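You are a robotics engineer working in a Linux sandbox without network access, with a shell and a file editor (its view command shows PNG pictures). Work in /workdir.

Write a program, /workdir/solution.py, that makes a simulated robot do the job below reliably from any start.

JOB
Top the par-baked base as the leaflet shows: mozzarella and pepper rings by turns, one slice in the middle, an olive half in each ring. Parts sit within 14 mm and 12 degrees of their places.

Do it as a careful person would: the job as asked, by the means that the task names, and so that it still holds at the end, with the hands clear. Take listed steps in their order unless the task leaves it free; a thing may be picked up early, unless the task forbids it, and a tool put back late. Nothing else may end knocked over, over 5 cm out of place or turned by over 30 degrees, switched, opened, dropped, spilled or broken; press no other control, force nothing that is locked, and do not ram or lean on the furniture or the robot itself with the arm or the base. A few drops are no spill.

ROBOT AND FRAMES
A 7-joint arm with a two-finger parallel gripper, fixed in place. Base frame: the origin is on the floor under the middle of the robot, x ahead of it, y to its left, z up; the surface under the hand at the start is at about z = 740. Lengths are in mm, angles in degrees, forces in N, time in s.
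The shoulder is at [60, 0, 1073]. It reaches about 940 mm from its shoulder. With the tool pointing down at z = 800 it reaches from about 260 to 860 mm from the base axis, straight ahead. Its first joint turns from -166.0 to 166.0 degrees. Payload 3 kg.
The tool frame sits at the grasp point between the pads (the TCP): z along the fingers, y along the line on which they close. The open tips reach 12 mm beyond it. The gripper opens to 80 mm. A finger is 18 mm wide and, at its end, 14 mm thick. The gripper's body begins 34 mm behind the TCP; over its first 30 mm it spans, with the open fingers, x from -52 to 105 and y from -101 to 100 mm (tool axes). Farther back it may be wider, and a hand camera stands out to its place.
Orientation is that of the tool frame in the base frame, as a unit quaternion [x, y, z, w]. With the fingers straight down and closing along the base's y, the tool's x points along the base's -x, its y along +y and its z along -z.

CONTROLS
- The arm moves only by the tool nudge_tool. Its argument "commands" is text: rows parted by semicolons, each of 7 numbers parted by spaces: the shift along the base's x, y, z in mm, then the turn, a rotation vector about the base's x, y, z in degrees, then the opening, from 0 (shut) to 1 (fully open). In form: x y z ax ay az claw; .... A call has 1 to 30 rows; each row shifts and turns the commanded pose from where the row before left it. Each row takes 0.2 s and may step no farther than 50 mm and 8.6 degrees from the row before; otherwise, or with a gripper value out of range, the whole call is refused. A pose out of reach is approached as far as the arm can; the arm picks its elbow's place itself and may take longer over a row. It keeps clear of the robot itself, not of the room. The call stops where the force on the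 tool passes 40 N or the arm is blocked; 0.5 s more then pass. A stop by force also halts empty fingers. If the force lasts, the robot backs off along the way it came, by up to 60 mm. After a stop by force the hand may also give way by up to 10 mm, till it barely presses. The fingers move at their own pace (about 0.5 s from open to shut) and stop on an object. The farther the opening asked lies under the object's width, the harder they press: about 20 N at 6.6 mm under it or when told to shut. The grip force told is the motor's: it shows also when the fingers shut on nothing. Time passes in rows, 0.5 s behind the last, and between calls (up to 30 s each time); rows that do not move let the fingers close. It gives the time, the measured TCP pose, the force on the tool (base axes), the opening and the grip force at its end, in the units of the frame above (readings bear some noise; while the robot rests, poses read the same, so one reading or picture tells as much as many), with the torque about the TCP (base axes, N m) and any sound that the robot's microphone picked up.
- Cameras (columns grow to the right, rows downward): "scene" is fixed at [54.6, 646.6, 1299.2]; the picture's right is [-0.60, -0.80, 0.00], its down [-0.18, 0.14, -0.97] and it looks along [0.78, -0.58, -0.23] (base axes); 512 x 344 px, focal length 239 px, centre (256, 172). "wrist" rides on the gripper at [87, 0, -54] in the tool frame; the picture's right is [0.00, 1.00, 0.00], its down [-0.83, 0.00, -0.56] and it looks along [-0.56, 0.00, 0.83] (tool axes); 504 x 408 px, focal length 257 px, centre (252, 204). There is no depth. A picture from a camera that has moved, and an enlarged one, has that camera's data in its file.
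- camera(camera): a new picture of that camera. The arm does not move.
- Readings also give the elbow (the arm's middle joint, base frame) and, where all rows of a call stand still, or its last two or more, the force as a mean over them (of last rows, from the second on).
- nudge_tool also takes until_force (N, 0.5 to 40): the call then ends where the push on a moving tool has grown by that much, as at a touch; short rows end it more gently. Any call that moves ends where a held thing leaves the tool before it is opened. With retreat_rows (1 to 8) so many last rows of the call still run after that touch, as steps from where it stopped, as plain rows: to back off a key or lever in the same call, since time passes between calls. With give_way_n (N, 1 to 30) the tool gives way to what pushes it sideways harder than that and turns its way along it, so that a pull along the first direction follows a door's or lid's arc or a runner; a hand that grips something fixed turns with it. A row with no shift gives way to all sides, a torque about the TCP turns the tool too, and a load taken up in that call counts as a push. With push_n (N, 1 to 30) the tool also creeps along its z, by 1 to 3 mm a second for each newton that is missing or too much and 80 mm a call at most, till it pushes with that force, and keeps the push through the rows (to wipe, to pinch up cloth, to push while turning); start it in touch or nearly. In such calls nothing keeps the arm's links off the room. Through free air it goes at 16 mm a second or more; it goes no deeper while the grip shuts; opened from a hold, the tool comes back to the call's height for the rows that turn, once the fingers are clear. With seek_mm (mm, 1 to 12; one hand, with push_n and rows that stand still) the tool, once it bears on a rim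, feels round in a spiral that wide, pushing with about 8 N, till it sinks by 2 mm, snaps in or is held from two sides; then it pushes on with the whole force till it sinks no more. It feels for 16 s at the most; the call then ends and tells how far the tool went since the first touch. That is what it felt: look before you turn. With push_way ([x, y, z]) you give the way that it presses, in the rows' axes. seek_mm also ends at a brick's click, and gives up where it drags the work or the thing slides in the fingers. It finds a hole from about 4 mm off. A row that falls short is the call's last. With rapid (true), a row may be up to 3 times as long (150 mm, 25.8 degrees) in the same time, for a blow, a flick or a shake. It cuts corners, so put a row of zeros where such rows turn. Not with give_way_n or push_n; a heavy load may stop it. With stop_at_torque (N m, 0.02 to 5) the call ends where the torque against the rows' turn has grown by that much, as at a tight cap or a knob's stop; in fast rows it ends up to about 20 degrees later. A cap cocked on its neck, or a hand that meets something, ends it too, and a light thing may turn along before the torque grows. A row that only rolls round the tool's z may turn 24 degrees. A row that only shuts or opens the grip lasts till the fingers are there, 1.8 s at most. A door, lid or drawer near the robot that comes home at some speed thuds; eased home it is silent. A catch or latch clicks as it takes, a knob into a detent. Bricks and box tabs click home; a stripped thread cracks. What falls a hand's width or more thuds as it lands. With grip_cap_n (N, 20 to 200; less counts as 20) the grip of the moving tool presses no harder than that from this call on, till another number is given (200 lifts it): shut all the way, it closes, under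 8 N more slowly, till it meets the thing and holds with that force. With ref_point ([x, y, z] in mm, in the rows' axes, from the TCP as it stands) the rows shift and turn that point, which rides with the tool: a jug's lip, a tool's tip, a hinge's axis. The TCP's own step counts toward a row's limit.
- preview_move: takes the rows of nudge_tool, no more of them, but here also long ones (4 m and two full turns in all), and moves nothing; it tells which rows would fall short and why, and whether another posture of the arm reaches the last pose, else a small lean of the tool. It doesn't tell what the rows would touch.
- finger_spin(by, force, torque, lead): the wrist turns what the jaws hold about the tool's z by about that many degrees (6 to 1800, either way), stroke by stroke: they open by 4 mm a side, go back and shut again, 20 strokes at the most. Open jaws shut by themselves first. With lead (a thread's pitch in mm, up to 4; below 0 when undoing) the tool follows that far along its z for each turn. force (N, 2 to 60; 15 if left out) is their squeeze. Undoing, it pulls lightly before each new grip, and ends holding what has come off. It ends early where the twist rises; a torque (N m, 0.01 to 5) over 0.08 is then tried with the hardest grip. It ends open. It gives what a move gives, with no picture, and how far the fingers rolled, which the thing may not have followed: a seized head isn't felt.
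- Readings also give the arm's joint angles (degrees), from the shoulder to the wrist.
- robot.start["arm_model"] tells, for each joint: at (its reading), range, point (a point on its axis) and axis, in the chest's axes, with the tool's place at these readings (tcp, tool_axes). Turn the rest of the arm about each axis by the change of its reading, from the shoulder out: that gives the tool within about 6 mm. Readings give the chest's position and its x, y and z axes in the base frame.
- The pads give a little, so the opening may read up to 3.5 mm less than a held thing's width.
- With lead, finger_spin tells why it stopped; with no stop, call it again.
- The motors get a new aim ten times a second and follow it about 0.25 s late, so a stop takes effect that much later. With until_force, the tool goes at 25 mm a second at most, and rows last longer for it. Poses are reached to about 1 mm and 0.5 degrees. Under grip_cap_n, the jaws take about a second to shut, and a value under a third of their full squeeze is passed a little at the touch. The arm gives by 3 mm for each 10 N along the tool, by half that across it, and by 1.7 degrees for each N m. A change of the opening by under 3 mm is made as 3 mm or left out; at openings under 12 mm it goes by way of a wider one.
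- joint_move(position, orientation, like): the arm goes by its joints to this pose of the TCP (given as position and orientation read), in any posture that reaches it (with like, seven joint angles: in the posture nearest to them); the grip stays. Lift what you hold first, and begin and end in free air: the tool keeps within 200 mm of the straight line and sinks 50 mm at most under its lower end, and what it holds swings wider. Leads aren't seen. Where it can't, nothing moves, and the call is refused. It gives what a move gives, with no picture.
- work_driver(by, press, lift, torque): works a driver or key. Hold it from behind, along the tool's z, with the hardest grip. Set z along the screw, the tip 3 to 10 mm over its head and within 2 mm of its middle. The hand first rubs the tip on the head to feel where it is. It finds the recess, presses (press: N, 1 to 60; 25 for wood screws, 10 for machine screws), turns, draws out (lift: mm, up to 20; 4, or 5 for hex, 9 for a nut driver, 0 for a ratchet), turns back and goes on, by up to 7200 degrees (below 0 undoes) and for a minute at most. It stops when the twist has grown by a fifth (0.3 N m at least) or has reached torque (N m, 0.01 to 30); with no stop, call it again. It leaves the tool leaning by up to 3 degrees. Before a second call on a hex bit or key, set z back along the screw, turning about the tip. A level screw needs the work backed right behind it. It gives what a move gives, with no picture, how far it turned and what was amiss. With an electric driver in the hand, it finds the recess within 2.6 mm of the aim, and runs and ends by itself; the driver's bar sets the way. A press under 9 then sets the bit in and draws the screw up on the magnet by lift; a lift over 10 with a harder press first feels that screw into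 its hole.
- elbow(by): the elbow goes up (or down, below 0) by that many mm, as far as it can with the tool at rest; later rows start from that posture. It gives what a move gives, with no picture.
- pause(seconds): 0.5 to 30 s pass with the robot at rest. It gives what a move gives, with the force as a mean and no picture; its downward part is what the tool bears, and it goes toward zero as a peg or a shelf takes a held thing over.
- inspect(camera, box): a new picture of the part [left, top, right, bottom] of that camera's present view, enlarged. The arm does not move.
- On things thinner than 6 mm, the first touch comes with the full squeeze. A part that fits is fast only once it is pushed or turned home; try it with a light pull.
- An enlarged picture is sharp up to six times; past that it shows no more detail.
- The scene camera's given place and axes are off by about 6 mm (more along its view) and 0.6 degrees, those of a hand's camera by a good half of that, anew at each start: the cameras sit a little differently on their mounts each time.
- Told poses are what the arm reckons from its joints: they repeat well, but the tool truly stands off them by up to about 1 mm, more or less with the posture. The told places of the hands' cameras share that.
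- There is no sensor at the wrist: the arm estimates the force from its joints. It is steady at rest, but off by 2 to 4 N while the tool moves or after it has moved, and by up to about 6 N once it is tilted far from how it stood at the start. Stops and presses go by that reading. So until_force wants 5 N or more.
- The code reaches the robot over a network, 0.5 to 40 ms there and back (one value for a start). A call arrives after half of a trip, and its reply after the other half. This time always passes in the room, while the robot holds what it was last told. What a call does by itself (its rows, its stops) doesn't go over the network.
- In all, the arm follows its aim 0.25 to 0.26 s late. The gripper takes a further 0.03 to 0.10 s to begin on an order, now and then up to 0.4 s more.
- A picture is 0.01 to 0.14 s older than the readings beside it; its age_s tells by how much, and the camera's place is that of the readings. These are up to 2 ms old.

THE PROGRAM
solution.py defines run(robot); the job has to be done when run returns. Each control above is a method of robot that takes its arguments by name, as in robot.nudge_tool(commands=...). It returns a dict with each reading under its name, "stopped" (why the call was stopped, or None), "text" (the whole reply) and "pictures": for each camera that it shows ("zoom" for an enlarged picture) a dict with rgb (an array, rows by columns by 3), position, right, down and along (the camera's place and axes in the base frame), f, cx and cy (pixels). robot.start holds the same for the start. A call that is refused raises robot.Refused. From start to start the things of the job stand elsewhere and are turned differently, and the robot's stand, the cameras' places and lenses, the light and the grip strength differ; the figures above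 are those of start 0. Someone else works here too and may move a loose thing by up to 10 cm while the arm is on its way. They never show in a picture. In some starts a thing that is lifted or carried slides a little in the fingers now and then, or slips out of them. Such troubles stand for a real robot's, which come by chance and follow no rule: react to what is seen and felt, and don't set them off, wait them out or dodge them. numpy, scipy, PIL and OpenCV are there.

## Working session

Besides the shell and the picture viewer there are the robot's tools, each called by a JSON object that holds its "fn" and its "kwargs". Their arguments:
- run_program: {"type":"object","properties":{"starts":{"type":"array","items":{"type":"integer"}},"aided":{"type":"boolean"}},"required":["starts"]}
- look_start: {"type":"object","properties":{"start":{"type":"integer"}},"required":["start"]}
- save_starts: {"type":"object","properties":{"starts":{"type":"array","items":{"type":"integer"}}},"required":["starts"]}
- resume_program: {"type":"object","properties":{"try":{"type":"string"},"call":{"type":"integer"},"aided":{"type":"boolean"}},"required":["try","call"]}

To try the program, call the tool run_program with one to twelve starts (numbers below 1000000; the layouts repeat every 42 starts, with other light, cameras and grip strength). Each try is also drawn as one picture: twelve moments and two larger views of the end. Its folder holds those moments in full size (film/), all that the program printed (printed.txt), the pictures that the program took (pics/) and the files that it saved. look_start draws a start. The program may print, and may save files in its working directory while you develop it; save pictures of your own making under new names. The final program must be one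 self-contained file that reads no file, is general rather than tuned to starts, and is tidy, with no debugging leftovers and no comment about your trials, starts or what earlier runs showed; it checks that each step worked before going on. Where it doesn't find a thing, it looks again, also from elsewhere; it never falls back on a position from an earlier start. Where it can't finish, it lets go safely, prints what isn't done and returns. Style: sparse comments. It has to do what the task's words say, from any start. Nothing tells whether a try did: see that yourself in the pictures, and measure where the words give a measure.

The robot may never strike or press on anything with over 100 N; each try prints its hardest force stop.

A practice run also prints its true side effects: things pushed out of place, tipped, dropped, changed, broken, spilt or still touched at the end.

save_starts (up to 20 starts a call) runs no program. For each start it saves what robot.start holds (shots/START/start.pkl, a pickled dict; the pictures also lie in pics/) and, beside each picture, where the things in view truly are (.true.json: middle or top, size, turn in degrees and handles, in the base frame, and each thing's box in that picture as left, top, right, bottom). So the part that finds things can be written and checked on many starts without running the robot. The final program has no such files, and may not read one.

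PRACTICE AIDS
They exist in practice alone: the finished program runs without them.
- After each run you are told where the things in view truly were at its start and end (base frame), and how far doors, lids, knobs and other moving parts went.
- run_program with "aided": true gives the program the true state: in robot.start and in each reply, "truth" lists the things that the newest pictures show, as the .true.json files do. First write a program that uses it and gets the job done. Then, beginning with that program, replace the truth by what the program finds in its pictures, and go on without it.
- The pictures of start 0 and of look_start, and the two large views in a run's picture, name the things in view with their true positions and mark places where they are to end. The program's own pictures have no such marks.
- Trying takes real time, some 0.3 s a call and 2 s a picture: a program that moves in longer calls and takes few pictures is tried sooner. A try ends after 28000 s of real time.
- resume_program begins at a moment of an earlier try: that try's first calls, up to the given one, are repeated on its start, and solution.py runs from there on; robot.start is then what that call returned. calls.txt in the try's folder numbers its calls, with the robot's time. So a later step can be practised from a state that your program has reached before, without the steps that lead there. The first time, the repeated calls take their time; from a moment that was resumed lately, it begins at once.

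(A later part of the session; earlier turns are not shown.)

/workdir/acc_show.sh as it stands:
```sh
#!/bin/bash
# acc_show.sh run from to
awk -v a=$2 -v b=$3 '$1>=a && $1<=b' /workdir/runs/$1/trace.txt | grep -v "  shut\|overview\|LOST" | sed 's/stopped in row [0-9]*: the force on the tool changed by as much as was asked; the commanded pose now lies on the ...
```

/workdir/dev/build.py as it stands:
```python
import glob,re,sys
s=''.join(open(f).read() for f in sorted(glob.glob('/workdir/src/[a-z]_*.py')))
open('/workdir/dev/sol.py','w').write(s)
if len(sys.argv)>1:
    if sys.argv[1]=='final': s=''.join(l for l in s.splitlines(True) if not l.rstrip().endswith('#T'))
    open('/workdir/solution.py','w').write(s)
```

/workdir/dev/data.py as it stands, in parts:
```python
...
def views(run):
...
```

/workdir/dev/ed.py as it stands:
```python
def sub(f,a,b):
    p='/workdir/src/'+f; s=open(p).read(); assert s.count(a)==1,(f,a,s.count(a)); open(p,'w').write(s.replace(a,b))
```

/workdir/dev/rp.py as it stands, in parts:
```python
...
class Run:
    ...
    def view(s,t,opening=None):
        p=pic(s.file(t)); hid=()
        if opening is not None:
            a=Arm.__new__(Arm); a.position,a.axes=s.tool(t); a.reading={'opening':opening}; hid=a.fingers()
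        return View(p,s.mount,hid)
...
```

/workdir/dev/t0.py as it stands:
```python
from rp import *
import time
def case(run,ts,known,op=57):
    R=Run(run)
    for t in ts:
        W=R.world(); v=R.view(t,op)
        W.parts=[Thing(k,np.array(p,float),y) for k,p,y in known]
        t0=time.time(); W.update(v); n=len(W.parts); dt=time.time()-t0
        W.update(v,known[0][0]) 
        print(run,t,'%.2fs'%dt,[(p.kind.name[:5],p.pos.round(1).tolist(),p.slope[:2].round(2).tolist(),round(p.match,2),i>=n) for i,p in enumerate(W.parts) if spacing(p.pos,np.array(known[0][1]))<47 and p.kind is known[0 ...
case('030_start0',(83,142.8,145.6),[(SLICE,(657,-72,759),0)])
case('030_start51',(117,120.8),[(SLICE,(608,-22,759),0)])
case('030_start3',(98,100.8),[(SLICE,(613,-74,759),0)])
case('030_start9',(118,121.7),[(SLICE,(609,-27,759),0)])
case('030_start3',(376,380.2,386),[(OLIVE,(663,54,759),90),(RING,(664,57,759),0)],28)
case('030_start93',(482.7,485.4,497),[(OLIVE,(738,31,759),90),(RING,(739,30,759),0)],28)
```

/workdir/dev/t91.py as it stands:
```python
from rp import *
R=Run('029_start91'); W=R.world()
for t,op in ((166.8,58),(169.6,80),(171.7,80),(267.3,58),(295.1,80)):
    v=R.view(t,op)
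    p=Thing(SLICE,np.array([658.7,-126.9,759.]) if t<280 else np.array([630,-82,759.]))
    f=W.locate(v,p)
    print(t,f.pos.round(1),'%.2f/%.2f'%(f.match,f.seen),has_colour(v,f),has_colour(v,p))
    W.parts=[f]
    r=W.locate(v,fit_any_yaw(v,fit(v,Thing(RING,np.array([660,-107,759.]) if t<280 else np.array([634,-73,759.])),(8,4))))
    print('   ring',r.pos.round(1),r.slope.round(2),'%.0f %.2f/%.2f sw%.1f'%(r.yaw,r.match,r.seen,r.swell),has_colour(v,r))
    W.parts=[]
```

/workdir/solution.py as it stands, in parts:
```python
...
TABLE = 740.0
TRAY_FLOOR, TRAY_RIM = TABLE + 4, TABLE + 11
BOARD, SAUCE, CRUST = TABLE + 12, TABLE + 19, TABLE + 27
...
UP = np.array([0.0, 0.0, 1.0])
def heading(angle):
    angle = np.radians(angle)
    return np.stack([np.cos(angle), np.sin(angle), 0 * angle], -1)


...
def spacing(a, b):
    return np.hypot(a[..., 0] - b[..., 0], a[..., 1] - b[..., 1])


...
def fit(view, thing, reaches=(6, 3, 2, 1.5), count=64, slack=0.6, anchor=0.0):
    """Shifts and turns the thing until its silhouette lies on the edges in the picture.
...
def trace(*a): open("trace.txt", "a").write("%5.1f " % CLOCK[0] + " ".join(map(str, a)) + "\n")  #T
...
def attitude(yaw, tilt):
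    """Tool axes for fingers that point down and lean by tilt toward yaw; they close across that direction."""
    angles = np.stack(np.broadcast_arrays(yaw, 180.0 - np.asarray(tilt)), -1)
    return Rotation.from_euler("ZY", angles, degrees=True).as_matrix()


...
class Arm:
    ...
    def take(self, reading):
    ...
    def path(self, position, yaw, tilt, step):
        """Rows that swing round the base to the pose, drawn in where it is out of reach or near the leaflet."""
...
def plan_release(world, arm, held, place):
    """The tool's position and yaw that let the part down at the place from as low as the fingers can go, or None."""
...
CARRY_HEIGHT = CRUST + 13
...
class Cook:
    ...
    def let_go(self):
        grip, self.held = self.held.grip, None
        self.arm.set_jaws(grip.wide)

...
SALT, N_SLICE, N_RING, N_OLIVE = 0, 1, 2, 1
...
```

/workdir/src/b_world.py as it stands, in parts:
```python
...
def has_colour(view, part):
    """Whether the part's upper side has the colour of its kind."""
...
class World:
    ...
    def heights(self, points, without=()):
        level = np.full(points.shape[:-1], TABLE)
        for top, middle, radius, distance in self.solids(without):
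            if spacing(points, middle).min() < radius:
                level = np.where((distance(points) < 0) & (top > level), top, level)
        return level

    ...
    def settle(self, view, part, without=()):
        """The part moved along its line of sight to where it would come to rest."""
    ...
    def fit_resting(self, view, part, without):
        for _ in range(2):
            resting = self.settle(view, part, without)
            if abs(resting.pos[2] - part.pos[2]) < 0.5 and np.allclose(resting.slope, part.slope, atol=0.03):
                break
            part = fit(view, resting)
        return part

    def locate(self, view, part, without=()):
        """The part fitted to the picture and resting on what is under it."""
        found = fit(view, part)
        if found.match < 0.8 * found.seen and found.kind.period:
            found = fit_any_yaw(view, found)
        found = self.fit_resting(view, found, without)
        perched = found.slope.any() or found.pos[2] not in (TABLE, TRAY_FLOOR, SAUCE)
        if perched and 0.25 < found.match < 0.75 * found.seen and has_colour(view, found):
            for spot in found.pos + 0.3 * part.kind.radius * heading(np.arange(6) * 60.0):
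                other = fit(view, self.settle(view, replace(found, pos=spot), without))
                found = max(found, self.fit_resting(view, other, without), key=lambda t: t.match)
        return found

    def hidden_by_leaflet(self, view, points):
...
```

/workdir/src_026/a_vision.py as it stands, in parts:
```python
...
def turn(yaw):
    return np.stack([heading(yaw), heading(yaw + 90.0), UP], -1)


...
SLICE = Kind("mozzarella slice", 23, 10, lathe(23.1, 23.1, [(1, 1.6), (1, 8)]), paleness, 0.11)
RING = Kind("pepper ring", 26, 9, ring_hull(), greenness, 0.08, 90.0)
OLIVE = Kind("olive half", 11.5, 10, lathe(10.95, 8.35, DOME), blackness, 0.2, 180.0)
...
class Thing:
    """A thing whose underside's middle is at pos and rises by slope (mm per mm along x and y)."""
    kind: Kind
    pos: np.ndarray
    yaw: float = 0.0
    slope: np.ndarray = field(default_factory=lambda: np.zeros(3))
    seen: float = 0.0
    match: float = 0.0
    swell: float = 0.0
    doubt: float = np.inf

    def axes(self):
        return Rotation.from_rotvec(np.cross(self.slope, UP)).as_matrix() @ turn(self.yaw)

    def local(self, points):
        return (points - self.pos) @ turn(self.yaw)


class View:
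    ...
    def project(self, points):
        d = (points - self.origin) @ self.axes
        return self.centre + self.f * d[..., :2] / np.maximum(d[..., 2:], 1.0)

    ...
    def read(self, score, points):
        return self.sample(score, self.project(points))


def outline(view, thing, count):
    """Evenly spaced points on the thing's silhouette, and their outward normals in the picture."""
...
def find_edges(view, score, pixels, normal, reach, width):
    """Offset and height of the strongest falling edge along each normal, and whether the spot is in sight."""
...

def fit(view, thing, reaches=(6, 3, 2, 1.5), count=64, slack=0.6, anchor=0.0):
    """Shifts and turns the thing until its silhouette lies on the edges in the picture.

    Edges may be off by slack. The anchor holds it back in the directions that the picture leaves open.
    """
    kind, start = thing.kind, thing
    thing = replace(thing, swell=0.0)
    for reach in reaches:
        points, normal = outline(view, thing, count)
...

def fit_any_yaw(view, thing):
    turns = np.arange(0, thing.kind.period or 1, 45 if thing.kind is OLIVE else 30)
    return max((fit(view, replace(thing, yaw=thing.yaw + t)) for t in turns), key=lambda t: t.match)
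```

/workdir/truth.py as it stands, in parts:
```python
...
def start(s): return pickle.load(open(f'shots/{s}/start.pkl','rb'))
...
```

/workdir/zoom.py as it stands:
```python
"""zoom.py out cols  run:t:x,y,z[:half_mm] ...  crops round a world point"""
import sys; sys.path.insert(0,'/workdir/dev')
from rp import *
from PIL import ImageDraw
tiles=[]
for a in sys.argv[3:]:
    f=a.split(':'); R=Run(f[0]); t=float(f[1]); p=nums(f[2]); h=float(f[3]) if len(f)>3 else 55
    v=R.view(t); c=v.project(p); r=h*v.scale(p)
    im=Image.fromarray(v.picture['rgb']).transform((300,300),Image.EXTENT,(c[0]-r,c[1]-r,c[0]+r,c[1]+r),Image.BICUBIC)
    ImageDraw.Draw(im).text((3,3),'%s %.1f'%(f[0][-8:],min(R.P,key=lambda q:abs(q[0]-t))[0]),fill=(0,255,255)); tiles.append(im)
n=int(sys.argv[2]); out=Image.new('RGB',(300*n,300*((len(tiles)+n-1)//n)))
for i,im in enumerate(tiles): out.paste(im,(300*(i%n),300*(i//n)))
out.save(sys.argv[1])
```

```bash
cd /workdir/dev; python3 - <<'E'
from ed import sub
sub('b_world.py', """        perched = found.slope.any() or found.pos[2] not in (TABLE, TRAY_FLOOR, SAUCE)
        if perched and 0.25 < found.match < 0.75 * found.seen and has_colour(view, found):
            for spot in found.pos + 0.3 * part.kind.radius * heading(np.arange(6) * 60.0):
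                other = fit(view, self.settle(view, replace(found, pos=spot), without))
                found = max(found, self.fit_resting(view, other, without), key=lambda t: t.match)
        return found
""", """        circle = part.kind.radius * heading(np.arange(12) * 30.0)
        if (0.3 < found.match < 0.75 * found.seen and has_colour(view, found)
                and np.ptp(self.heights(found.pos + 1.1 * circle, without)) > 0):
            for spot in found.pos + 0.3 * circle[::2]:
                other = fit(view, self.settle(view, replace(found, pos=spot), without))
                found = max(found, self.fit_resting(view, other, without), key=lambda t: t.match)
        return found
""")
E
python3 build.py; python3 t0.py 2>&1 | sed 's/np.float64//g' | sed -n 6,9p
cat > accident2.py <<'E'


_put, _rng, _n = Cook.put, [], {}


def put(self, place):
    arm, world, held = self.arm, self.world, self.held
    if not _rng:
        _rng.append(np.random.default_rng(int(abs(sum(self.robot.start["position"])) * 10) + SALT))
    r = _rng[0]
    plan = plan_release(world, arm, held, place)
    if plan and _n.get(held.kind, 0) < LIMIT and r.random() < RATE and spacing(arm.position, plan[0]) > 120:
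        _n[held.kind] = _n.get(held.kind, 0) + 1
        position, yaw = plan
        level = (position + attitude(yaw, held.tilt) @ held.offset)[2]
        rows = arm.path(position + UP * max(CARRY_HEIGHT - level, 6), yaw, held.tilt, 30)[:28]
        rows = np.vstack([rows, np.zeros((2, 6))])
        k = int(r.integers(1, len(rows) - 1))
        claws = [arm.opening / 80 if i < k else held.grip.wide / 80 for i in range(len(rows))]
        trace("ACCIDENT", held.kind.name, "near", (arm.position + rows[:k, :3].sum(0)).round(), "row %d/%d" % (k, len(rows)))
        for first, last in ((0, len(rows)),):
            arm.take(self.robot.nudge_tool(commands="; ".join(" ".join(f"{v:.4f}" for v in (*s, c)) for s, c in zip(rows, claws))))
        self.let_go()
        return None
    return _put(self, place)


Cook.put = put
E
cat > acc2.sh <<'E'
#!/bin/bash
# acc2.sh salt rate limit
cd /workdir/dev; python3 build.py dev; (echo; echo "SALT, RATE, LIMIT = $1, $2, $3"; cat accident2.py) >> ../solution.py
E
chmod +x acc2.sh; ./acc2.sh 0 0.45 3
```

```text
030_start3 98 1.37s [('mozza', [613.1, -73.5, 759.0], [0.0, 0.0], (0.73), False), ('mozza', [649.0, -87.7, 765.0], [-0.27, 0.14], (0.75), False)]
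030_start3 100.8 1.68s [('mozza', [613.1, -74.3, 759.0], [0.0, 0.0], (0.64), False), ('mozza', [649.7, -92.0, 759.0], [0.0, 0.0], (0.64), True)]
030_start9 118 1.50s [('mozza', [608.1, -27.7, 759.0], [0.0, 0.0], (0.73), False), ('mozza', [631.9, -53.9, 765.1], [-0.2, 0.24], (0.81), False)]
030_start9 121.7 1.23s [('mozza', [607.5, -27.8, 759.0], [0.0, 0.0], (0.69), False), ('mozza', [631.6, -53.4, 765.1], [-0.2, 0.24], (0.69), True)]
```

{"fn": "run_program", "kwargs": {"starts": [0,4,5,8,12,13]}}

```text
start 0: the program ran to its end; ended at 480 s after 343 calls; force stops 0; side effects: none; picture: runs/031_start0/film.png
truly, at the start (base frame, mm): mozzarella slice middle [648.0, 220.0, 749.0], turned -45.0 degrees; mozzarella slice middle [690.0, 300.0, 749.0], turned 53.0 degrees; mozzarella slice middle [733.0, 220.0, 749.0], turned 9.0 degrees; mozzarella slice middle [791.0, 296.0, 749.0], turned -62.0 degrees; mozzarella slice middle [818.0, 220.0, 749.0], turned -162.0 degrees; green pepper ring middle [802.0, -250.0, 748.0], turned 45.0 degrees; green pepper ring middle [802.0, -330.0, 748.0], turned 92.0 degrees; green pepper ring middle [722.0, -250.0, 748.0], turned 26.0 degrees; green pepper ring middle [722.0, -330.0, 748.0], turned 17.0 degrees; black olive half middle [659.0, -255.0, 749.0], turned 178.0 degrees; black olive half middle [659.0, -325.0, 749.0], turned 168.0 degrees; black olive half middle [609.0, -267.0, 749.0], turned -16.0 degrees; black olive half middle [621.0, -371.0, 749.0], turned 149.0 degrees; par-baked base middle [712.0, -20.0, 759.0], turned -90.0 degrees; round serving board middle [712.0, -20.0, 746.0], turned -90.0 degrees; white tray middle [717.0, -290.0, 745.0], turned -90.0 degrees
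truly, at the end (base frame, mm): mozzarella slice middle [765.0, 35.0, 764.0], turned -69.0 degrees; mozzarella slice middle [766.0, -74.0, 764.0], turned -15.0 degrees; mozzarella slice middle [658.0, -72.0, 764.0], turned -6.0 degrees; mozzarella slice middle [714.0, -18.0, 764.0], turned -79.0 degrees; mozzarella slice middle [657.0, 35.0, 764.0], turned 146.0 degrees; green pepper ring middle [635.0, -16.0, 763.0], turned 91.0 degrees; green pepper ring middle [787.0, -19.0, 763.0], turned 90.0 degrees; green pepper ring middle [712.0, 56.0, 763.0], turned 90.0 degrees; green pepper ring middle [713.0, -96.0, 763.0], turned -90.0 degrees; black olive half middle [712.0, 56.0, 764.0], turned -89.0 degrees; black olive half middle [712.0, -97.0, 764.0], turned -95.0 degrees; black olive half middle [788.0, -18.0, 764.0], turned 90.0 degrees; black olive half middle [636.0, -16.0, 764.0], turned -87.0 degrees; par-baked base middle [712.0, -20.0, 759.0], turned -90.0 degrees; round serving board middle [712.0, -20.0, 746.0], turned -90.0 degrees

start 4: the program ran to its end; ended at 1238 s after 924 calls; force stops 0; side effects: none; picture: runs/031_start4/film.png
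truly, at the start (base frame, mm): mozzarella slice middle [619.0, 328.0, 749.0], turned -53.0 degrees; mozzarella slice middle [672.0, 401.0, 749.0], turned 45.0 degrees; mozzarella slice middle [704.0, 316.0, 749.0], turned 1.0 degrees; mozzarella slice middle [757.0, 389.0, 749.0], turned 163.0 degrees; mozzarella slice middle [788.0, 304.0, 749.0], turned -170.0 degrees; green pepper ring middle [800.0, -147.0, 748.0], turned 46.0 degrees; green pepper ring middle [811.0, -243.0, 748.0], turned -25.0 degrees; green pepper ring middle [720.0, -149.0, 748.0], turned 27.0 degrees; green pepper ring middle [722.0, -229.0, 748.0], turned 19.0 degrees; black olive half middle [657.0, -156.0, 749.0], turned 180.0 degrees; black olive half middle [659.0, -226.0, 749.0], turned 170.0 degrees; black olive half middle [569.0, -205.0, 745.0], turned -61.0 degrees; black olive half middle [617.0, -227.0, 749.0], turned 167.0 degrees
truly, at the end (base frame, mm): mozzarella slice middle [765.0, 26.0, 764.0], turned -157.0 degrees; mozzarella slice middle [658.0, 132.0, 764.0], turned 41.0 degrees; mozzarella slice middle [660.0, 24.0, 764.0], turned -20.0 degrees; mozzarella slice middle [712.0, 78.0, 764.0], turned 157.0 degrees; mozzarella slice middle [765.0, 133.0, 764.0], turned 149.0 degrees; green pepper ring middle [712.0, 155.0, 763.0], turned 92.0 degrees; green pepper ring middle [689.0, -220.0, 748.0], turned 0.0 degrees; green pepper ring middle [638.0, 77.0, 763.0], turned 91.0 degrees; green pepper ring middle [790.0, 80.0, 763.0], turned 0.0 degrees; black olive half middle [712.0, 155.0, 764.0], turned -89.0 degrees; black olive half middle [791.0, 81.0, 764.0], turned -87.0 degrees; black olive half middle [639.0, 76.0, 764.0], turned -91.0 degrees; black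 olive half middle [669.0, -5.0, 769.0], turned -123.0 degrees; par-baked base middle [712.0, 80.0, 759.0], turned -90.0 degrees; round serving board middle [712.0, 80.0, 746.0], turned -90.0 degrees; white tray middle [717.0, -189.0, 745.0], turned -88.0 degrees
Not done: 1 x pepper ring not in place.
Not done: 1 x olive half not in place.

start 5: the program ran to its end; ended at 744 s after 527 calls; force stops 0; side effects: none; picture: runs/031_start5/film.png
truly, at the start (base frame, mm): mozzarella slice middle [178.0, 706.0, 749.0], turned 2.0 degrees; mozzarella slice middle [148.0, 792.0, 749.0], turned 100.0 degrees; mozzarella slice middle [236.0, 769.0, 749.0], turned 56.0 degrees; mozzarella slice middle [207.0, 854.0, 749.0], turned -142.0 degrees; mozzarella slice middle [294.0, 831.0, 749.0], turned -115.0 degrees; green pepper ring middle [633.0, 531.0, 748.0], turned -112.0 degrees; green pepper ring middle [699.0, 454.0, 748.0], turned 136.0 degrees; green pepper ring middle [586.0, 455.0, 748.0], turned 70.0 degrees; green pepper ring middle [642.0, 398.0, 748.0], turned 61.0 degrees; black olive half middle [544.0, 408.0, 749.0], turned -138.0 degrees; black olive half middle [593.0, 358.0, 749.0], turned -147.0 degrees; black olive half middle [516.0, 355.0, 749.0], turned 59.0 degrees; black olive half middle [563.0, 328.0, 749.0], turned -150.0 degrees; par-baked base middle [412.0, 595.0, 759.0], turned -45.0 degrees; round serving board middle [412.0, 595.0, 746.0], turned -45.0 degrees
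truly, at the end (base frame, mm): mozzarella slice middle [336.0, 597.0, 764.0], turned -30.0 degrees; mozzarella slice middle [411.0, 519.0, 764.0], turned 86.0 degrees; mozzarella slice middle [486.0, 595.0, 764.0], turned -19.0 degrees; mozzarella slice middle [412.0, 596.0, 764.0], turned 68.0 degrees; mozzarella slice middle [413.0, 671.0, 764.0], turned -139.0 degrees; green pepper ring middle [358.0, 541.0, 763.0], turned -44.0 degrees; green pepper ring middle [358.0, 649.0, 763.0], turned 45.0 degrees; green pepper ring middle [466.0, 650.0, 763.0], turned 134.0 degrees; green pepper ring middle [465.0, 543.0, 763.0], turned 137.0 degrees; black olive half middle [465.0, 543.0, 764.0], turned -45.0 degrees; black olive half middle [359.0, 648.0, 764.0], turned -45.0 degrees; black olive half middle [358.0, 541.0, 764.0], turned 135.0 degrees; black olive half middle [467.0, 650.0, 764.0], turned -47.0 degrees; par-baked base middle [412.0, 595.0, 759.0], turned -45.0 degrees; round serving board middle [412.0, 595.0, 746.0], turned -45.0 degrees; white tray middle [610.0, 423.0, 745.0], turned -46.0 degrees

start 8: the program ran to its end; ended at 605 s after 441 calls; force stops 0; side effects: none; picture: runs/031_start8/film.png
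truly, at the start (base frame, mm): mozzarella slice middle [569.0, 170.0, 749.0], turned -46.0 degrees; mozzarella slice middle [612.0, 250.0, 749.0], turned 52.0 degrees; mozzarella slice middle [654.0, 169.0, 749.0], turned 9.0 degrees; mozzarella slice middle [698.0, 249.0, 749.0], turned 170.0 degrees; mozzarella slice middle [739.0, 168.0, 749.0], turned -163.0 degrees; green pepper ring middle [759.0, -331.0, 748.0], turned 40.0 degrees; green pepper ring middle [752.0, -410.0, 748.0], turned 87.0 degrees; green pepper ring middle [679.0, -324.0, 748.0], turned 21.0 degrees; green pepper ring middle [673.0, -404.0, 748.0], turned 12.0 degrees; black olive half middle [616.0, -324.0, 749.0], turned 173.0 degrees; black olive half middle [610.0, -394.0, 749.0], turned 164.0 degrees; black olive half middle [556.0, -301.0, 749.0], turned 114.0 degrees; black olive half middle [521.0, -380.0, 745.0], turned -53.0 degrees; par-baked base middle [662.0, -70.0, 759.0], turned -90.0 degrees; round serving board middle [662.0, -70.0, 746.0], turned -90.0 degrees
truly, at the end (base frame, mm): mozzarella slice middle [715.0, -124.0, 764.0], turned -105.0 degrees; mozzarella slice middle [608.0, -16.0, 764.0], turned -57.0 degrees; mozzarella slice middle [663.0, -69.0, 764.0], turned 22.0 degrees; mozzarella slice middle [716.0, -16.0, 764.0], turned 105.0 degrees; mozzarella slice middle [607.0, -123.0, 764.0], turned -169.0 degrees; green pepper ring middle [737.0, -70.0, 763.0], turned 90.0 degrees; green pepper ring middle [585.0, -69.0, 763.0], turned -1.0 degrees; green pepper ring middle [661.0, 7.0, 763.0], turned 90.0 degrees; green pepper ring middle [661.0, -144.0, 763.0], turned -1.0 degrees; black olive half middle [660.0, 6.0, 764.0], turned -87.0 degrees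; black olive half middle [737.0, -65.0, 764.0], turned -88.0 degrees; black olive half middle [584.0, -69.0, 764.0], turned 82.0 degrees; black olive half middle [660.0, -144.0, 764.0], turned -89.0 degrees; par-baked base middle [662.0, -70.0, 759.0], turned -90.0 degrees; round serving board middle [662.0, -70.0, 746.0], turned -90.0 degrees; black tray middle [655.0, 209.0, 745.0], turned -91.0 degrees

start 12: the program ran to its end; ended at 762 s after 419 calls; force stops 0; side effects: none; picture: runs/031_start12/film.png
truly, at the start (base frame, mm): mozzarella slice middle [622.0, 228.0, 749.0], turned -43.0 degrees; mozzarella slice middle [661.0, 309.0, 749.0], turned 55.0 degrees; mozzarella slice middle [707.0, 231.0, 749.0], turned 11.0 degrees; mozzarella slice middle [747.0, 312.0, 749.0], turned 173.0 degrees; mozzarella slice middle [792.0, 234.0, 749.0], turned -160.0 degrees; green pepper ring middle [800.0, -249.0, 748.0], turned 46.0 degrees; green pepper ring middle [803.0, -329.0, 748.0], turned 94.0 degrees; green pepper ring middle [720.0, -252.0, 748.0], turned 27.0 degrees; green pepper ring middle [723.0, -332.0, 748.0], turned 19.0 degrees; black olive half middle [658.0, -259.0, 749.0], turned 180.0 degrees; black olive half middle [660.0, -329.0, 749.0], turned 170.0 degrees; black olive half middle [612.0, -276.0, 749.0], turned 52.0 degrees; black olive half middle [623.0, -371.0, 749.0], turned 58.0 degrees; black tray middle [705.0, 271.0, 745.0], turned -88.0 degrees; par-baked base middle [712.0, -20.0, 759.0], turned -90.0 degrees; round serving board middle [712.0, -20.0, 746.0], turned -90.0 degrees
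truly, at the end (base frame, mm): mozzarella slice middle [767.0, -72.0, 764.0], turned -109.0 degrees; mozzarella slice middle [661.0, -74.0, 764.0], turned 35.0 degrees; mozzarella slice middle [656.0, 32.0, 764.0], turned 21.0 degrees; mozzarella slice middle [733.0, 117.0, 759.0], turned 172.0 degrees; mozzarella slice middle [711.0, -19.0, 764.0], turned -173.0 degrees; green pepper ring middle [787.0, -17.0, 763.0], turned -178.0 degrees; green pepper ring middle [714.0, -96.0, 763.0], turned 2.0 degrees; green pepper ring middle [709.0, 56.0, 763.0], turned 1.0 degrees; green pepper ring middle [635.0, -22.0, 763.0], turned 1.0 degrees; black olive half middle [713.0, -98.0, 764.0], turned -85.0 degrees; black olive half middle [708.0, 56.0, 764.0], turned -88.0 degrees; black olive half middle [785.0, -18.0, 764.0], turned 94.0 degrees; black olive half middle [634.0, -23.0, 764.0], turned 87.0 degrees; par-baked base middle [712.0, -20.0, 759.0], turned -90.0 degrees; round serving board middle [712.0, -20.0, 746.0], turned -90.0 degrees
Not done: 1 x mozzarella slice not in place.

start 13: the program ran to its end; ended at 442 s after 302 calls; force stops 0; side effects: none; picture: runs/031_start13/film.png
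truly, at the start (base frame, mm): mozzarella slice middle [279.0, 634.0, 749.0], turned 6.0 degrees; mozzarella slice middle [243.0, 717.0, 749.0], turned 104.0 degrees; mozzarella slice middle [332.0, 700.0, 749.0], turned 61.0 degrees; mozzarella slice middle [297.0, 784.0, 749.0], turned -138.0 degrees; mozzarella slice middle [382.0, 780.0, 749.0], turned 66.0 degrees; green pepper ring middle [709.0, 426.0, 748.0], turned 89.0 degrees; green pepper ring middle [784.0, 354.0, 748.0], turned -161.0 degrees; green pepper ring middle [652.0, 369.0, 748.0], turned 71.0 degrees; green pepper ring middle [709.0, 313.0, 748.0], turned 62.0 degrees; black olive half middle [611.0, 321.0, 749.0], turned -137.0 degrees; black olive half middle [660.0, 272.0, 749.0], turned -147.0 degrees; black olive half middle [559.0, 298.0, 749.0], turned 101.0 degrees; black olive half middle [642.0, 233.0, 749.0], turned -97.0 degrees
truly, at the end (base frame, mm): mozzarella slice middle [483.0, 447.0, 764.0], turned -2.0 degrees; mozzarella slice middle [559.0, 525.0, 764.0], turned 36.0 degrees; mozzarella slice middle [407.0, 525.0, 764.0], turned 8.0 degrees; mozzarella slice middle [483.0, 524.0, 764.0], turned 50.0 degrees; mozzarella slice middle [482.0, 602.0, 764.0], turned -31.0 degrees; green pepper ring middle [431.0, 579.0, 763.0], turned 135.0 degrees; green pepper ring middle [536.0, 578.0, 763.0], turned -136.0 degrees; green pepper ring middle [537.0, 472.0, 763.0], turned 135.0 degrees; green pepper ring middle [429.0, 473.0, 763.0], turned 135.0 degrees; black olive half middle [432.0, 580.0, 764.0], turned -45.0 degrees; black olive half middle [537.0, 580.0, 764.0], turned -43.0 degrees; black olive half middle [538.0, 472.0, 764.0], turned 136.0 degrees; black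 olive half middle [431.0, 472.0, 764.0], turned -46.0 degrees; par-baked base middle [482.0, 525.0, 759.0], turned -45.0 degrees; round serving board middle [482.0, 525.0, 746.0], turned -45.0 degrees
```

```bash
cd /workdir; grep -c ACCIDENT runs/031*/trace.txt; grep ACCIDENT runs/031_start4/trace.txt runs/031_start12/trace.txt | cut -d: -f2 | sed 's/mozzarella //g; s/pepper //g; s/ half//g; s/  */ /g'; echo; ./acc_show.sh 031_start12 60 330 125 | grep -v "hand\|->\|pick\|put" | head -24
```

```text
runs/031_start0/trace.txt:5
runs/031_start12/trace.txt:5
runs/031_start13/trace.txt:5
runs/031_start4/trace.txt:9
runs/031_start5/trace.txt:7
runs/031_start8/trace.txt:9
 72.6 ACCIDENT slice near [761. 54. 794.] row 11/14
111.5 ACCIDENT slice near [691. 168. 794.] row 8/15
174.5 ACCIDENT slice near [749. 159. 795.] row 5/10
254.4 ACCIDENT ring near [703. -86. 795.] row 5/13
335.1 ACCIDENT ring near [753. -78. 794.] row 5/10
417.0 ACCIDENT olive near [686. -74. 795.] row 6/16
482.1 ACCIDENT olive near [667. -1. 795.] row 3/8
511.9 ACCIDENT ring near [714. -21. 797.] row 1/8
809.5 ACCIDENT olive near [626. -40. 795.] row 6/12
 73.2 ACCIDENT slice near [729. 113. 794.] row 7/16
 98.1 ACCIDENT slice near [697. 62. 794.] row 6/13
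570.6 ACCIDENT ring near [ 774. -197. 795.] row 2/12
659.4 ACCIDENT olive near [709. -23. 794.] row 9/14
740.8 ACCIDENT olive near [634. -21. 794.] row 12/14

 60.7 STOP [ 614.5 -233.7 755.9] [ 614.2 -234. 748.3] [-0.7, 1.0, 0.3]
 61.6 height [-0.7 -0.4]
 73.2 ACCIDENT slice near [729. 113. 794.] row 7/16
 98.1 ACCIDENT slice near [697. 62. 794.] row 6/13
104.5 new slice [696.8 66.6 759. ] [0. 0. 0.] m0.64 sw-0.1 9
185.3 search slice
195.8 new slice [728.2 118.1 763.2] [-0. -0.51 0. ] m0.75 sw-0.6 9
202.1 gone slice [728.2 118.1 763.2] m0.38 True True
202.1 search slice
211.2 new slice [727.6 117.9 763.2] [-0. -0.51 0. ] m0.75 sw-0.6 9
217.6 gone slice [727.6 117.9 763.2] m0.38 True True
217.6 search slice
227.4 new slice [727.9 118.2 763.2] [-0. -0.51 0. ] m0.78 sw-0.5 9
233.0 gone slice [727.9 118.2 763.2] m0.36 True True
233.0 search slice
243.3 new slice [727.8 117.9 763.2] [-0. -0.51 0. ] m0.77 sw-0.5 9
248.8 gone slice [727.8 117.9 763.2] m0.42 True True
248.8 search slice
287.9 new slice [727.5 120.3 761.7] [-0. -0.51 0. ] m0.64 sw-0.2 9
294.0 gone slice [727.5 120.3 761.7] m0.42 True True
294.0 search slice
```

```bash
cd /workdir; ./acc_show.sh 031_start4 482 900 135 | grep -v "hand\|STOP" | head -42; python3 zoom.py /tmp/a.png 4 031_start12:79:730,117,760 031_start12:187:730,117,760 031_start12:195.8:730,117,760 031_start12:202:730,117,760 031_start4:488:680,0,765:70 031_start4:517:690,-10,765:70 031_start4:560:690,-10,765:70 031_start4:1232:680,0,765:70
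```

```text
482.1 ACCIDENT olive near [667. -1. 795.] row 3/8
487.4 new olive [669.2 -6.4 759. ] [0. 0. 0.] m1.00 sw-0.0 9
497.4 push olive [671.7 -5.9 759. ] None
507.6 pick ring [715.6 1. 759. ] yaw 90 m1.00 grip 45/-35 w53/42.0 c4.2 now [-0.4 0.5] 1.00/1.00
511.9 ACCIDENT ring near [714. -21. 797.] row 1/8
520.5 new ring [708.6 -28.3 766. ] [-0.03 -0.31 0. ] m0.98 sw0.7 9
520.5 seems unfilled
532.5 pick ring [709.4 -29. 766.3] yaw 0 m0.94 [-0. -0.34 0. ] grip 90/-20 w62/47.5 c2.3 now [-0.1 -0.1] 0.69/1.00
542.9 put [ 647. -161.8 744. ] drop 2.5 yaw 6 [-0.1 -0.3 0.1]
546.0 -> [-2.2 -2.3 0. ] yaw -2.1 m1.00
551.2 pick ring [ 645. -164.3 744. ] yaw 5 m1.00 grip 50/0 w58/42.0 c0.1 now [-0.2 0.1] 1.00/1.00
560.8 put [715. 3.2 759. ] drop 10.0 yaw 46 [-0.2 -0.4 0. ]
563.9 -> [ 1.6 -1. 0. ] yaw 0.4 m1.00
569.0 push olive [671.6 -6. 759. ] None
580.4 pick ring [716. 2.3 759. ] yaw 92 m1.00 grip -43/-30 w53/42.0 c4.0 now [0.1 0.2] 1.00/1.00
589.6 put [ 647. -162.3 744. ] drop 2.5 yaw -43 [-0.1 -0.3 0.4]
592.7 -> [-0.2 -0.5 0. ] yaw -0.1 m1.00
592.7 seems unfilled
601.6 pick ring [ 647.2 -163.2 744. ] yaw 92 m1.00 grip -43/0 w58/42.0 c0.1 now [-0.3 0.2] 1.00/1.00
610.8 put [715.1 3.1 759. ] drop 11.5 yaw -44 [-0.9 -0.1 -0.6]
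614.1 -> [ 0. -1.2 0. ] yaw 0.4 m1.00
630.9 pick ring [715. 2. 759.] yaw 91 m1.00 grip -44/-30 w53/42.0 c5.4 now [-0.3 0.5] 1.00/1.00
640.1 put [ 647.1 -162.1 744. ] drop 2.5 yaw -44 [0.4 0.8 0.3]
643.2 -> [ 0.6 -0.3 0. ] yaw 0.3 m1.00
643.2 seems unfilled
650.2 push ring [ 648. -163.1 744. ] None
653.0 pick ring [ 648. -163.1 744. ] yaw 92 m1.00 grip 47/0 w58/42.0 c1.3 now [-0.1 -0. ] 1.00/1.00
662.2 put [715. 2.9 759. ] drop 10.0 yaw 46 [0.3 0.1 0.3]
665.5 -> [ 1.2 -1.5 0. ] yaw -0.1 m1.00
680.6 pick ring [716.3 1.2 759. ] yaw 91 m1.00 grip 46/-35 w53/42.0 c5.2 now [-0.5 0.2] 1.00/1.00
689.6 put [ 646.8 -162.4 744. ] drop 2.5 yaw 46 [ 0.4 -0.3 -0.5]
693.0 -> [ 1.9 -1.4 0. ] yaw 0.0 m1.00
693.0 seems unfilled
702.3 pick ring [ 648.9 -163.1 744. ] yaw 92 m1.00 grip -43/0 w58/42.0 c1.3 now [0. 0.] 1.00/1.00
711.3 put [714.7 3. 759. ] drop 10.0 yaw -44 [ 0. -0.3 -0.2]
714.4 -> [ 0.3 -0.9 0. ] yaw -0.8 m1.00
728.1 pick ring [714.9 1.9 759. ] yaw 90 m1.00 grip 45/0 w53/42.0 c6.4 now [-0.3 -0. ] 1.00/1.00
737.3 put [ 647. -162. 744.] drop 2.5 yaw 45 [-0.1 -0.6 -0.7]
740.4 -> [ 0.4 -2.2 0. ] yaw -0.6 m1.00
740.4 seems unfilled
749.3 pick ring [ 647.5 -163.7 744. ] yaw 90 m1.00 grip -0/0 w62/47.5 c2.0 now [-0.1 -0.1] 0.97/1.00
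757.0 put [ 646.5 -162. 744. ] drop 2.5 yaw -0 [-0.1 0.2 0.1]
```

View /tmp/a.png

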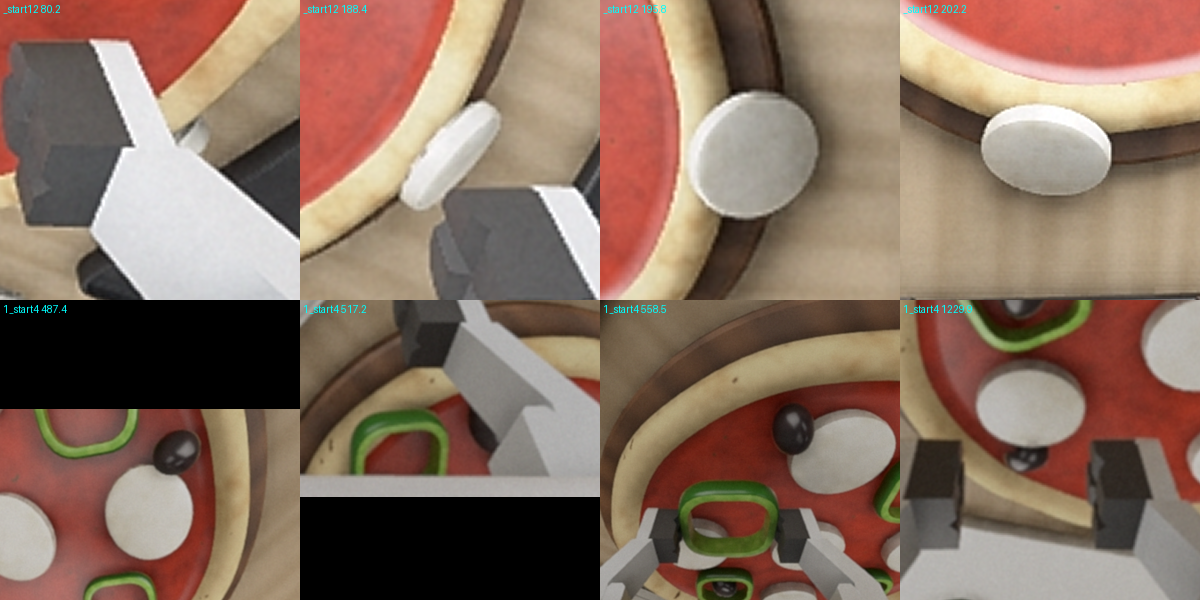

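```bash
cd /workdir; cp -r src src_031; cd dev; python3 - <<'E'
from ed import sub
s=open('/workdir/src/a_vision.py').read()
a=s.index('def fit(view, thing'); b=s.index('def fit_any_yaw')
new='''def compare(view, thing, reach, count):
    """The silhouette against the picture's edges, point by point and in mm.

    Gives what each change (shifts, tips, turn, swell) does there, the miss, a pixel's size, and what shows.
    """
    points, normal = outline(view, thing, count)
    pixels, levers = view.project(points), (points - thing.pos) / thing.kind.radius
    motions = np.stack(np.broadcast_arrays(*np.eye(3), levers[:, :1] * UP - levers[:, 2:] * heading(0.0),
                                           levers[:, 1:2] * UP - levers[:, 2:] * heading(90.0),
                                           np.cross(thing.axes()[:, 2], levers)))
    gains = np.sum((view.project(points + motions) - pixels) * normal, axis=-1)
    scale = float(np.median(np.clip(np.hypot(*gains[:2]), 0.2, None)))
    offset, height, in_sight = find_edges(
        view, thing.kind.score, pixels, normal, max(reach * scale, 1.5), max(1.3, 0.5 * scale))
    return (np.vstack([gains / scale, np.ones(count)]).T, offset / scale, np.full(count, 1 / scale),
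            in_sight, in_sight & (height > thing.kind.contrast))


def fit(view, thing, reaches=(6, 3, 2, 1.5), count=64, slack=0.6, anchor=0.0, more_views=()):
    """Shifts and turns the thing until its silhouette lies on the edges in the picture.

    Edges may be off by slack. The anchor holds it back in the directions that the picture leaves open.
    With more views its height and slope are fitted too.
    """
    kind, start = thing.kind, thing
    thing = replace(thing, swell=0.0)
    stiffness = np.diag([0.02 + anchor] * 2 + [0.1 if more_views else 1e9] * 3
                        + [0.002 + anchor if kind.period else 1e9, 1.5])
    for reach in reaches:
        rows, miss, pixel, in_sight, strong = map(
            np.concatenate, zip(*(compare(v, thing, reach, count) for v in (view, *more_views))))
        limit = slack + 0.5 * pixel.mean()
        moved = np.array([*(thing.pos - start.pos), 0, 0, np.radians(thing.yaw - start.yaw) * kind.radius, 0])
        step = np.append(np.zeros(6), thing.swell)
        for spread in np.geomspace(max(reach, limit), limit * 0.7, 5):
            weight = strong / (1 + ((miss - rows @ step) / spread) ** 2) ** 2
            step = np.linalg.solve((rows.T * weight) @ rows + stiffness, (rows.T * weight) @ miss - anchor * moved)
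        good = strong & (np.abs(miss - rows @ step) < limit)
        thing = replace(thing, pos=thing.pos + [*step[:2], 0], yaw=thing.yaw + np.degrees(step[5] / kind.radius),
                        swell=step[6], seen=in_sight.mean(), match=good.mean())
        if more_views:
            thing.pos[2] += step[2]
            thing.slope = np.clip(thing.slope + np.append(step[3:5], 0) / kind.radius, -1.5, 1.5)
    return replace(thing, doubt=np.linalg.norm(thing.pos - view.origin) ** 2 / (
        view.origin[2] - thing.pos[2]) / max(thing.match, 0.05) ** 2 / np.sqrt(view.f))


def triangulate(views, part):
    """The pose on which views from several sides agree, whatever the part rests on."""
    slopes = [part.slope, *(0.5 * heading(np.arange(4) * 90.0) + part.slope)]
    yaws = part.yaw + np.arange(0, part.kind.period or 1, 45 if part.kind is RING else 60)
    return max((fit(views[0], replace(part, slope=slope, yaw=yaw, measured=True), (10, 8, 6, 4, 3, 2, 1.5),
                    more_views=views[1:]) for slope in slopes for yaw in yaws), key=lambda t: t.match)


'''
open('/workdir/src/a_vision.py','w').write(s[:a]+new+s[b:])
sub('a_vision.py','''    doubt: float = np.inf

    def axes(self):
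        return Rotation.from_rotvec(np.cross(self.slope, UP)).as_matrix() @ turn(self.yaw)
''','''    doubt: float = np.inf
    measured: bool = False

    def axes(self):
        steepness = np.linalg.norm(self.slope) + 1e-9
        lean = np.cross(self.slope, UP) * np.arctan(steepness) / steepness
        return Rotation.from_rotvec(lean).as_matrix() @ turn(self.yaw)
''')
sub('a_vision.py','''    """A thing whose underside's middle is at pos and rises by slope (mm per mm along x and y)."""
''','''    """A thing whose underside's middle is at pos and rises by slope (mm per mm along x and y).

    Height and slope follow from what it rests on, unless they were measured.
    """
''')
E
python3 build.py; cat > t1.py <<'E'
from rp import *
import time
def case(run,ts,kind,pos,slope=(0,0),yaw=0):
    R=Run(run); V=[R.view(t,o) for t,o in ts]
    t0=time.time(); p=triangulate(V,Thing(kind,np.array(pos,float),yaw,np.array([*slope,0.])))
    print(run,'%.2fs'%(time.time()-t0),'middle',(p.pos+p.axes()[:,2]*5).round(1),p.slope.round(2),'yaw %.0f m%.2f/%.2f sw%.1f'%(p.yaw,p.match,p.seen,p.swell),[round(fit(v,p).match,2) for v in V])
case('031_start12',[(188.4,80),(195.8,80),(202.2,57)],SLICE,(728,118,763),(0,-.51)); print('  true 733,117,759')
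case('030_start0',[(83,80),(142.8,80),(145.6,57)],SLICE,(665.6,-91,769)); print('  true 663,-98,772')
case('031_start4',[(487.4,80),(497,80),(558.5,44)],OLIVE,(671.7,-5.9,759)); print('  true 669,-5,769')
case('029_start91',[(166.8,58),(171.7,80),(270.5,58)],RING,(660,-107,759))
case('030_start3',[(376,28),(380.2,80),(386,80)],OLIVE,(666,40,759)); print('  true 663,40,773')
E
python3 t1.py | sed 's/np.float64//g'; python3 t91.py | head -4
```

```text
031_start12 0.22s middle [731.9 117.9 759.3] [-0.17 -1.13  0.  ] yaw 0 m0.82/0.91 sw0.4 [(0.72), (0.81), (0.95)]
  true 733,117,759
030_start0 0.23s middle [668.6 -97.6 773. ] [-0.3   0.51  0.  ] yaw 0 m0.84/1.00 sw-0.5 [(0.91), (0.91), (0.7)]
  true 663,-98,772
031_start4 0.72s middle [668.5  -6.3 768.2] [0.4  0.09 0.  ] yaw 54 m0.99/1.00 sw-0.2 [(1.0), (0.98), (1.0)]
  true 669,-5,769
029_start91 0.43s middle [ 659.  -107.   771.3] [ 0.02 -0.28  0.  ] yaw -2 m0.96/1.00 sw0.3 [(0.97), (0.94), (0.91)]
030_start3 0.64s middle [661.6  40.4 773.5] [ 0.07 -0.02  0.  ] yaw 3 m0.82/1.00 sw-0.3 [(0.86), (0.66), (0.94)]
  true 663,40,773
166.8 [ 658.6 -126.8  759. ] 0.88/1.00 True True
   ring [ 658.9 -108.8  766.9] [-0.   -0.37  0.  ] -2 0.97/1.00 sw0.6 True
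169.6 [ 659.3 -127.   759. ] 0.88/1.00 True True
   ring [ 659.3 -108.6  766.9] [-0.   -0.37  0.  ] -2 1.00/1.00 sw0.7 True
```

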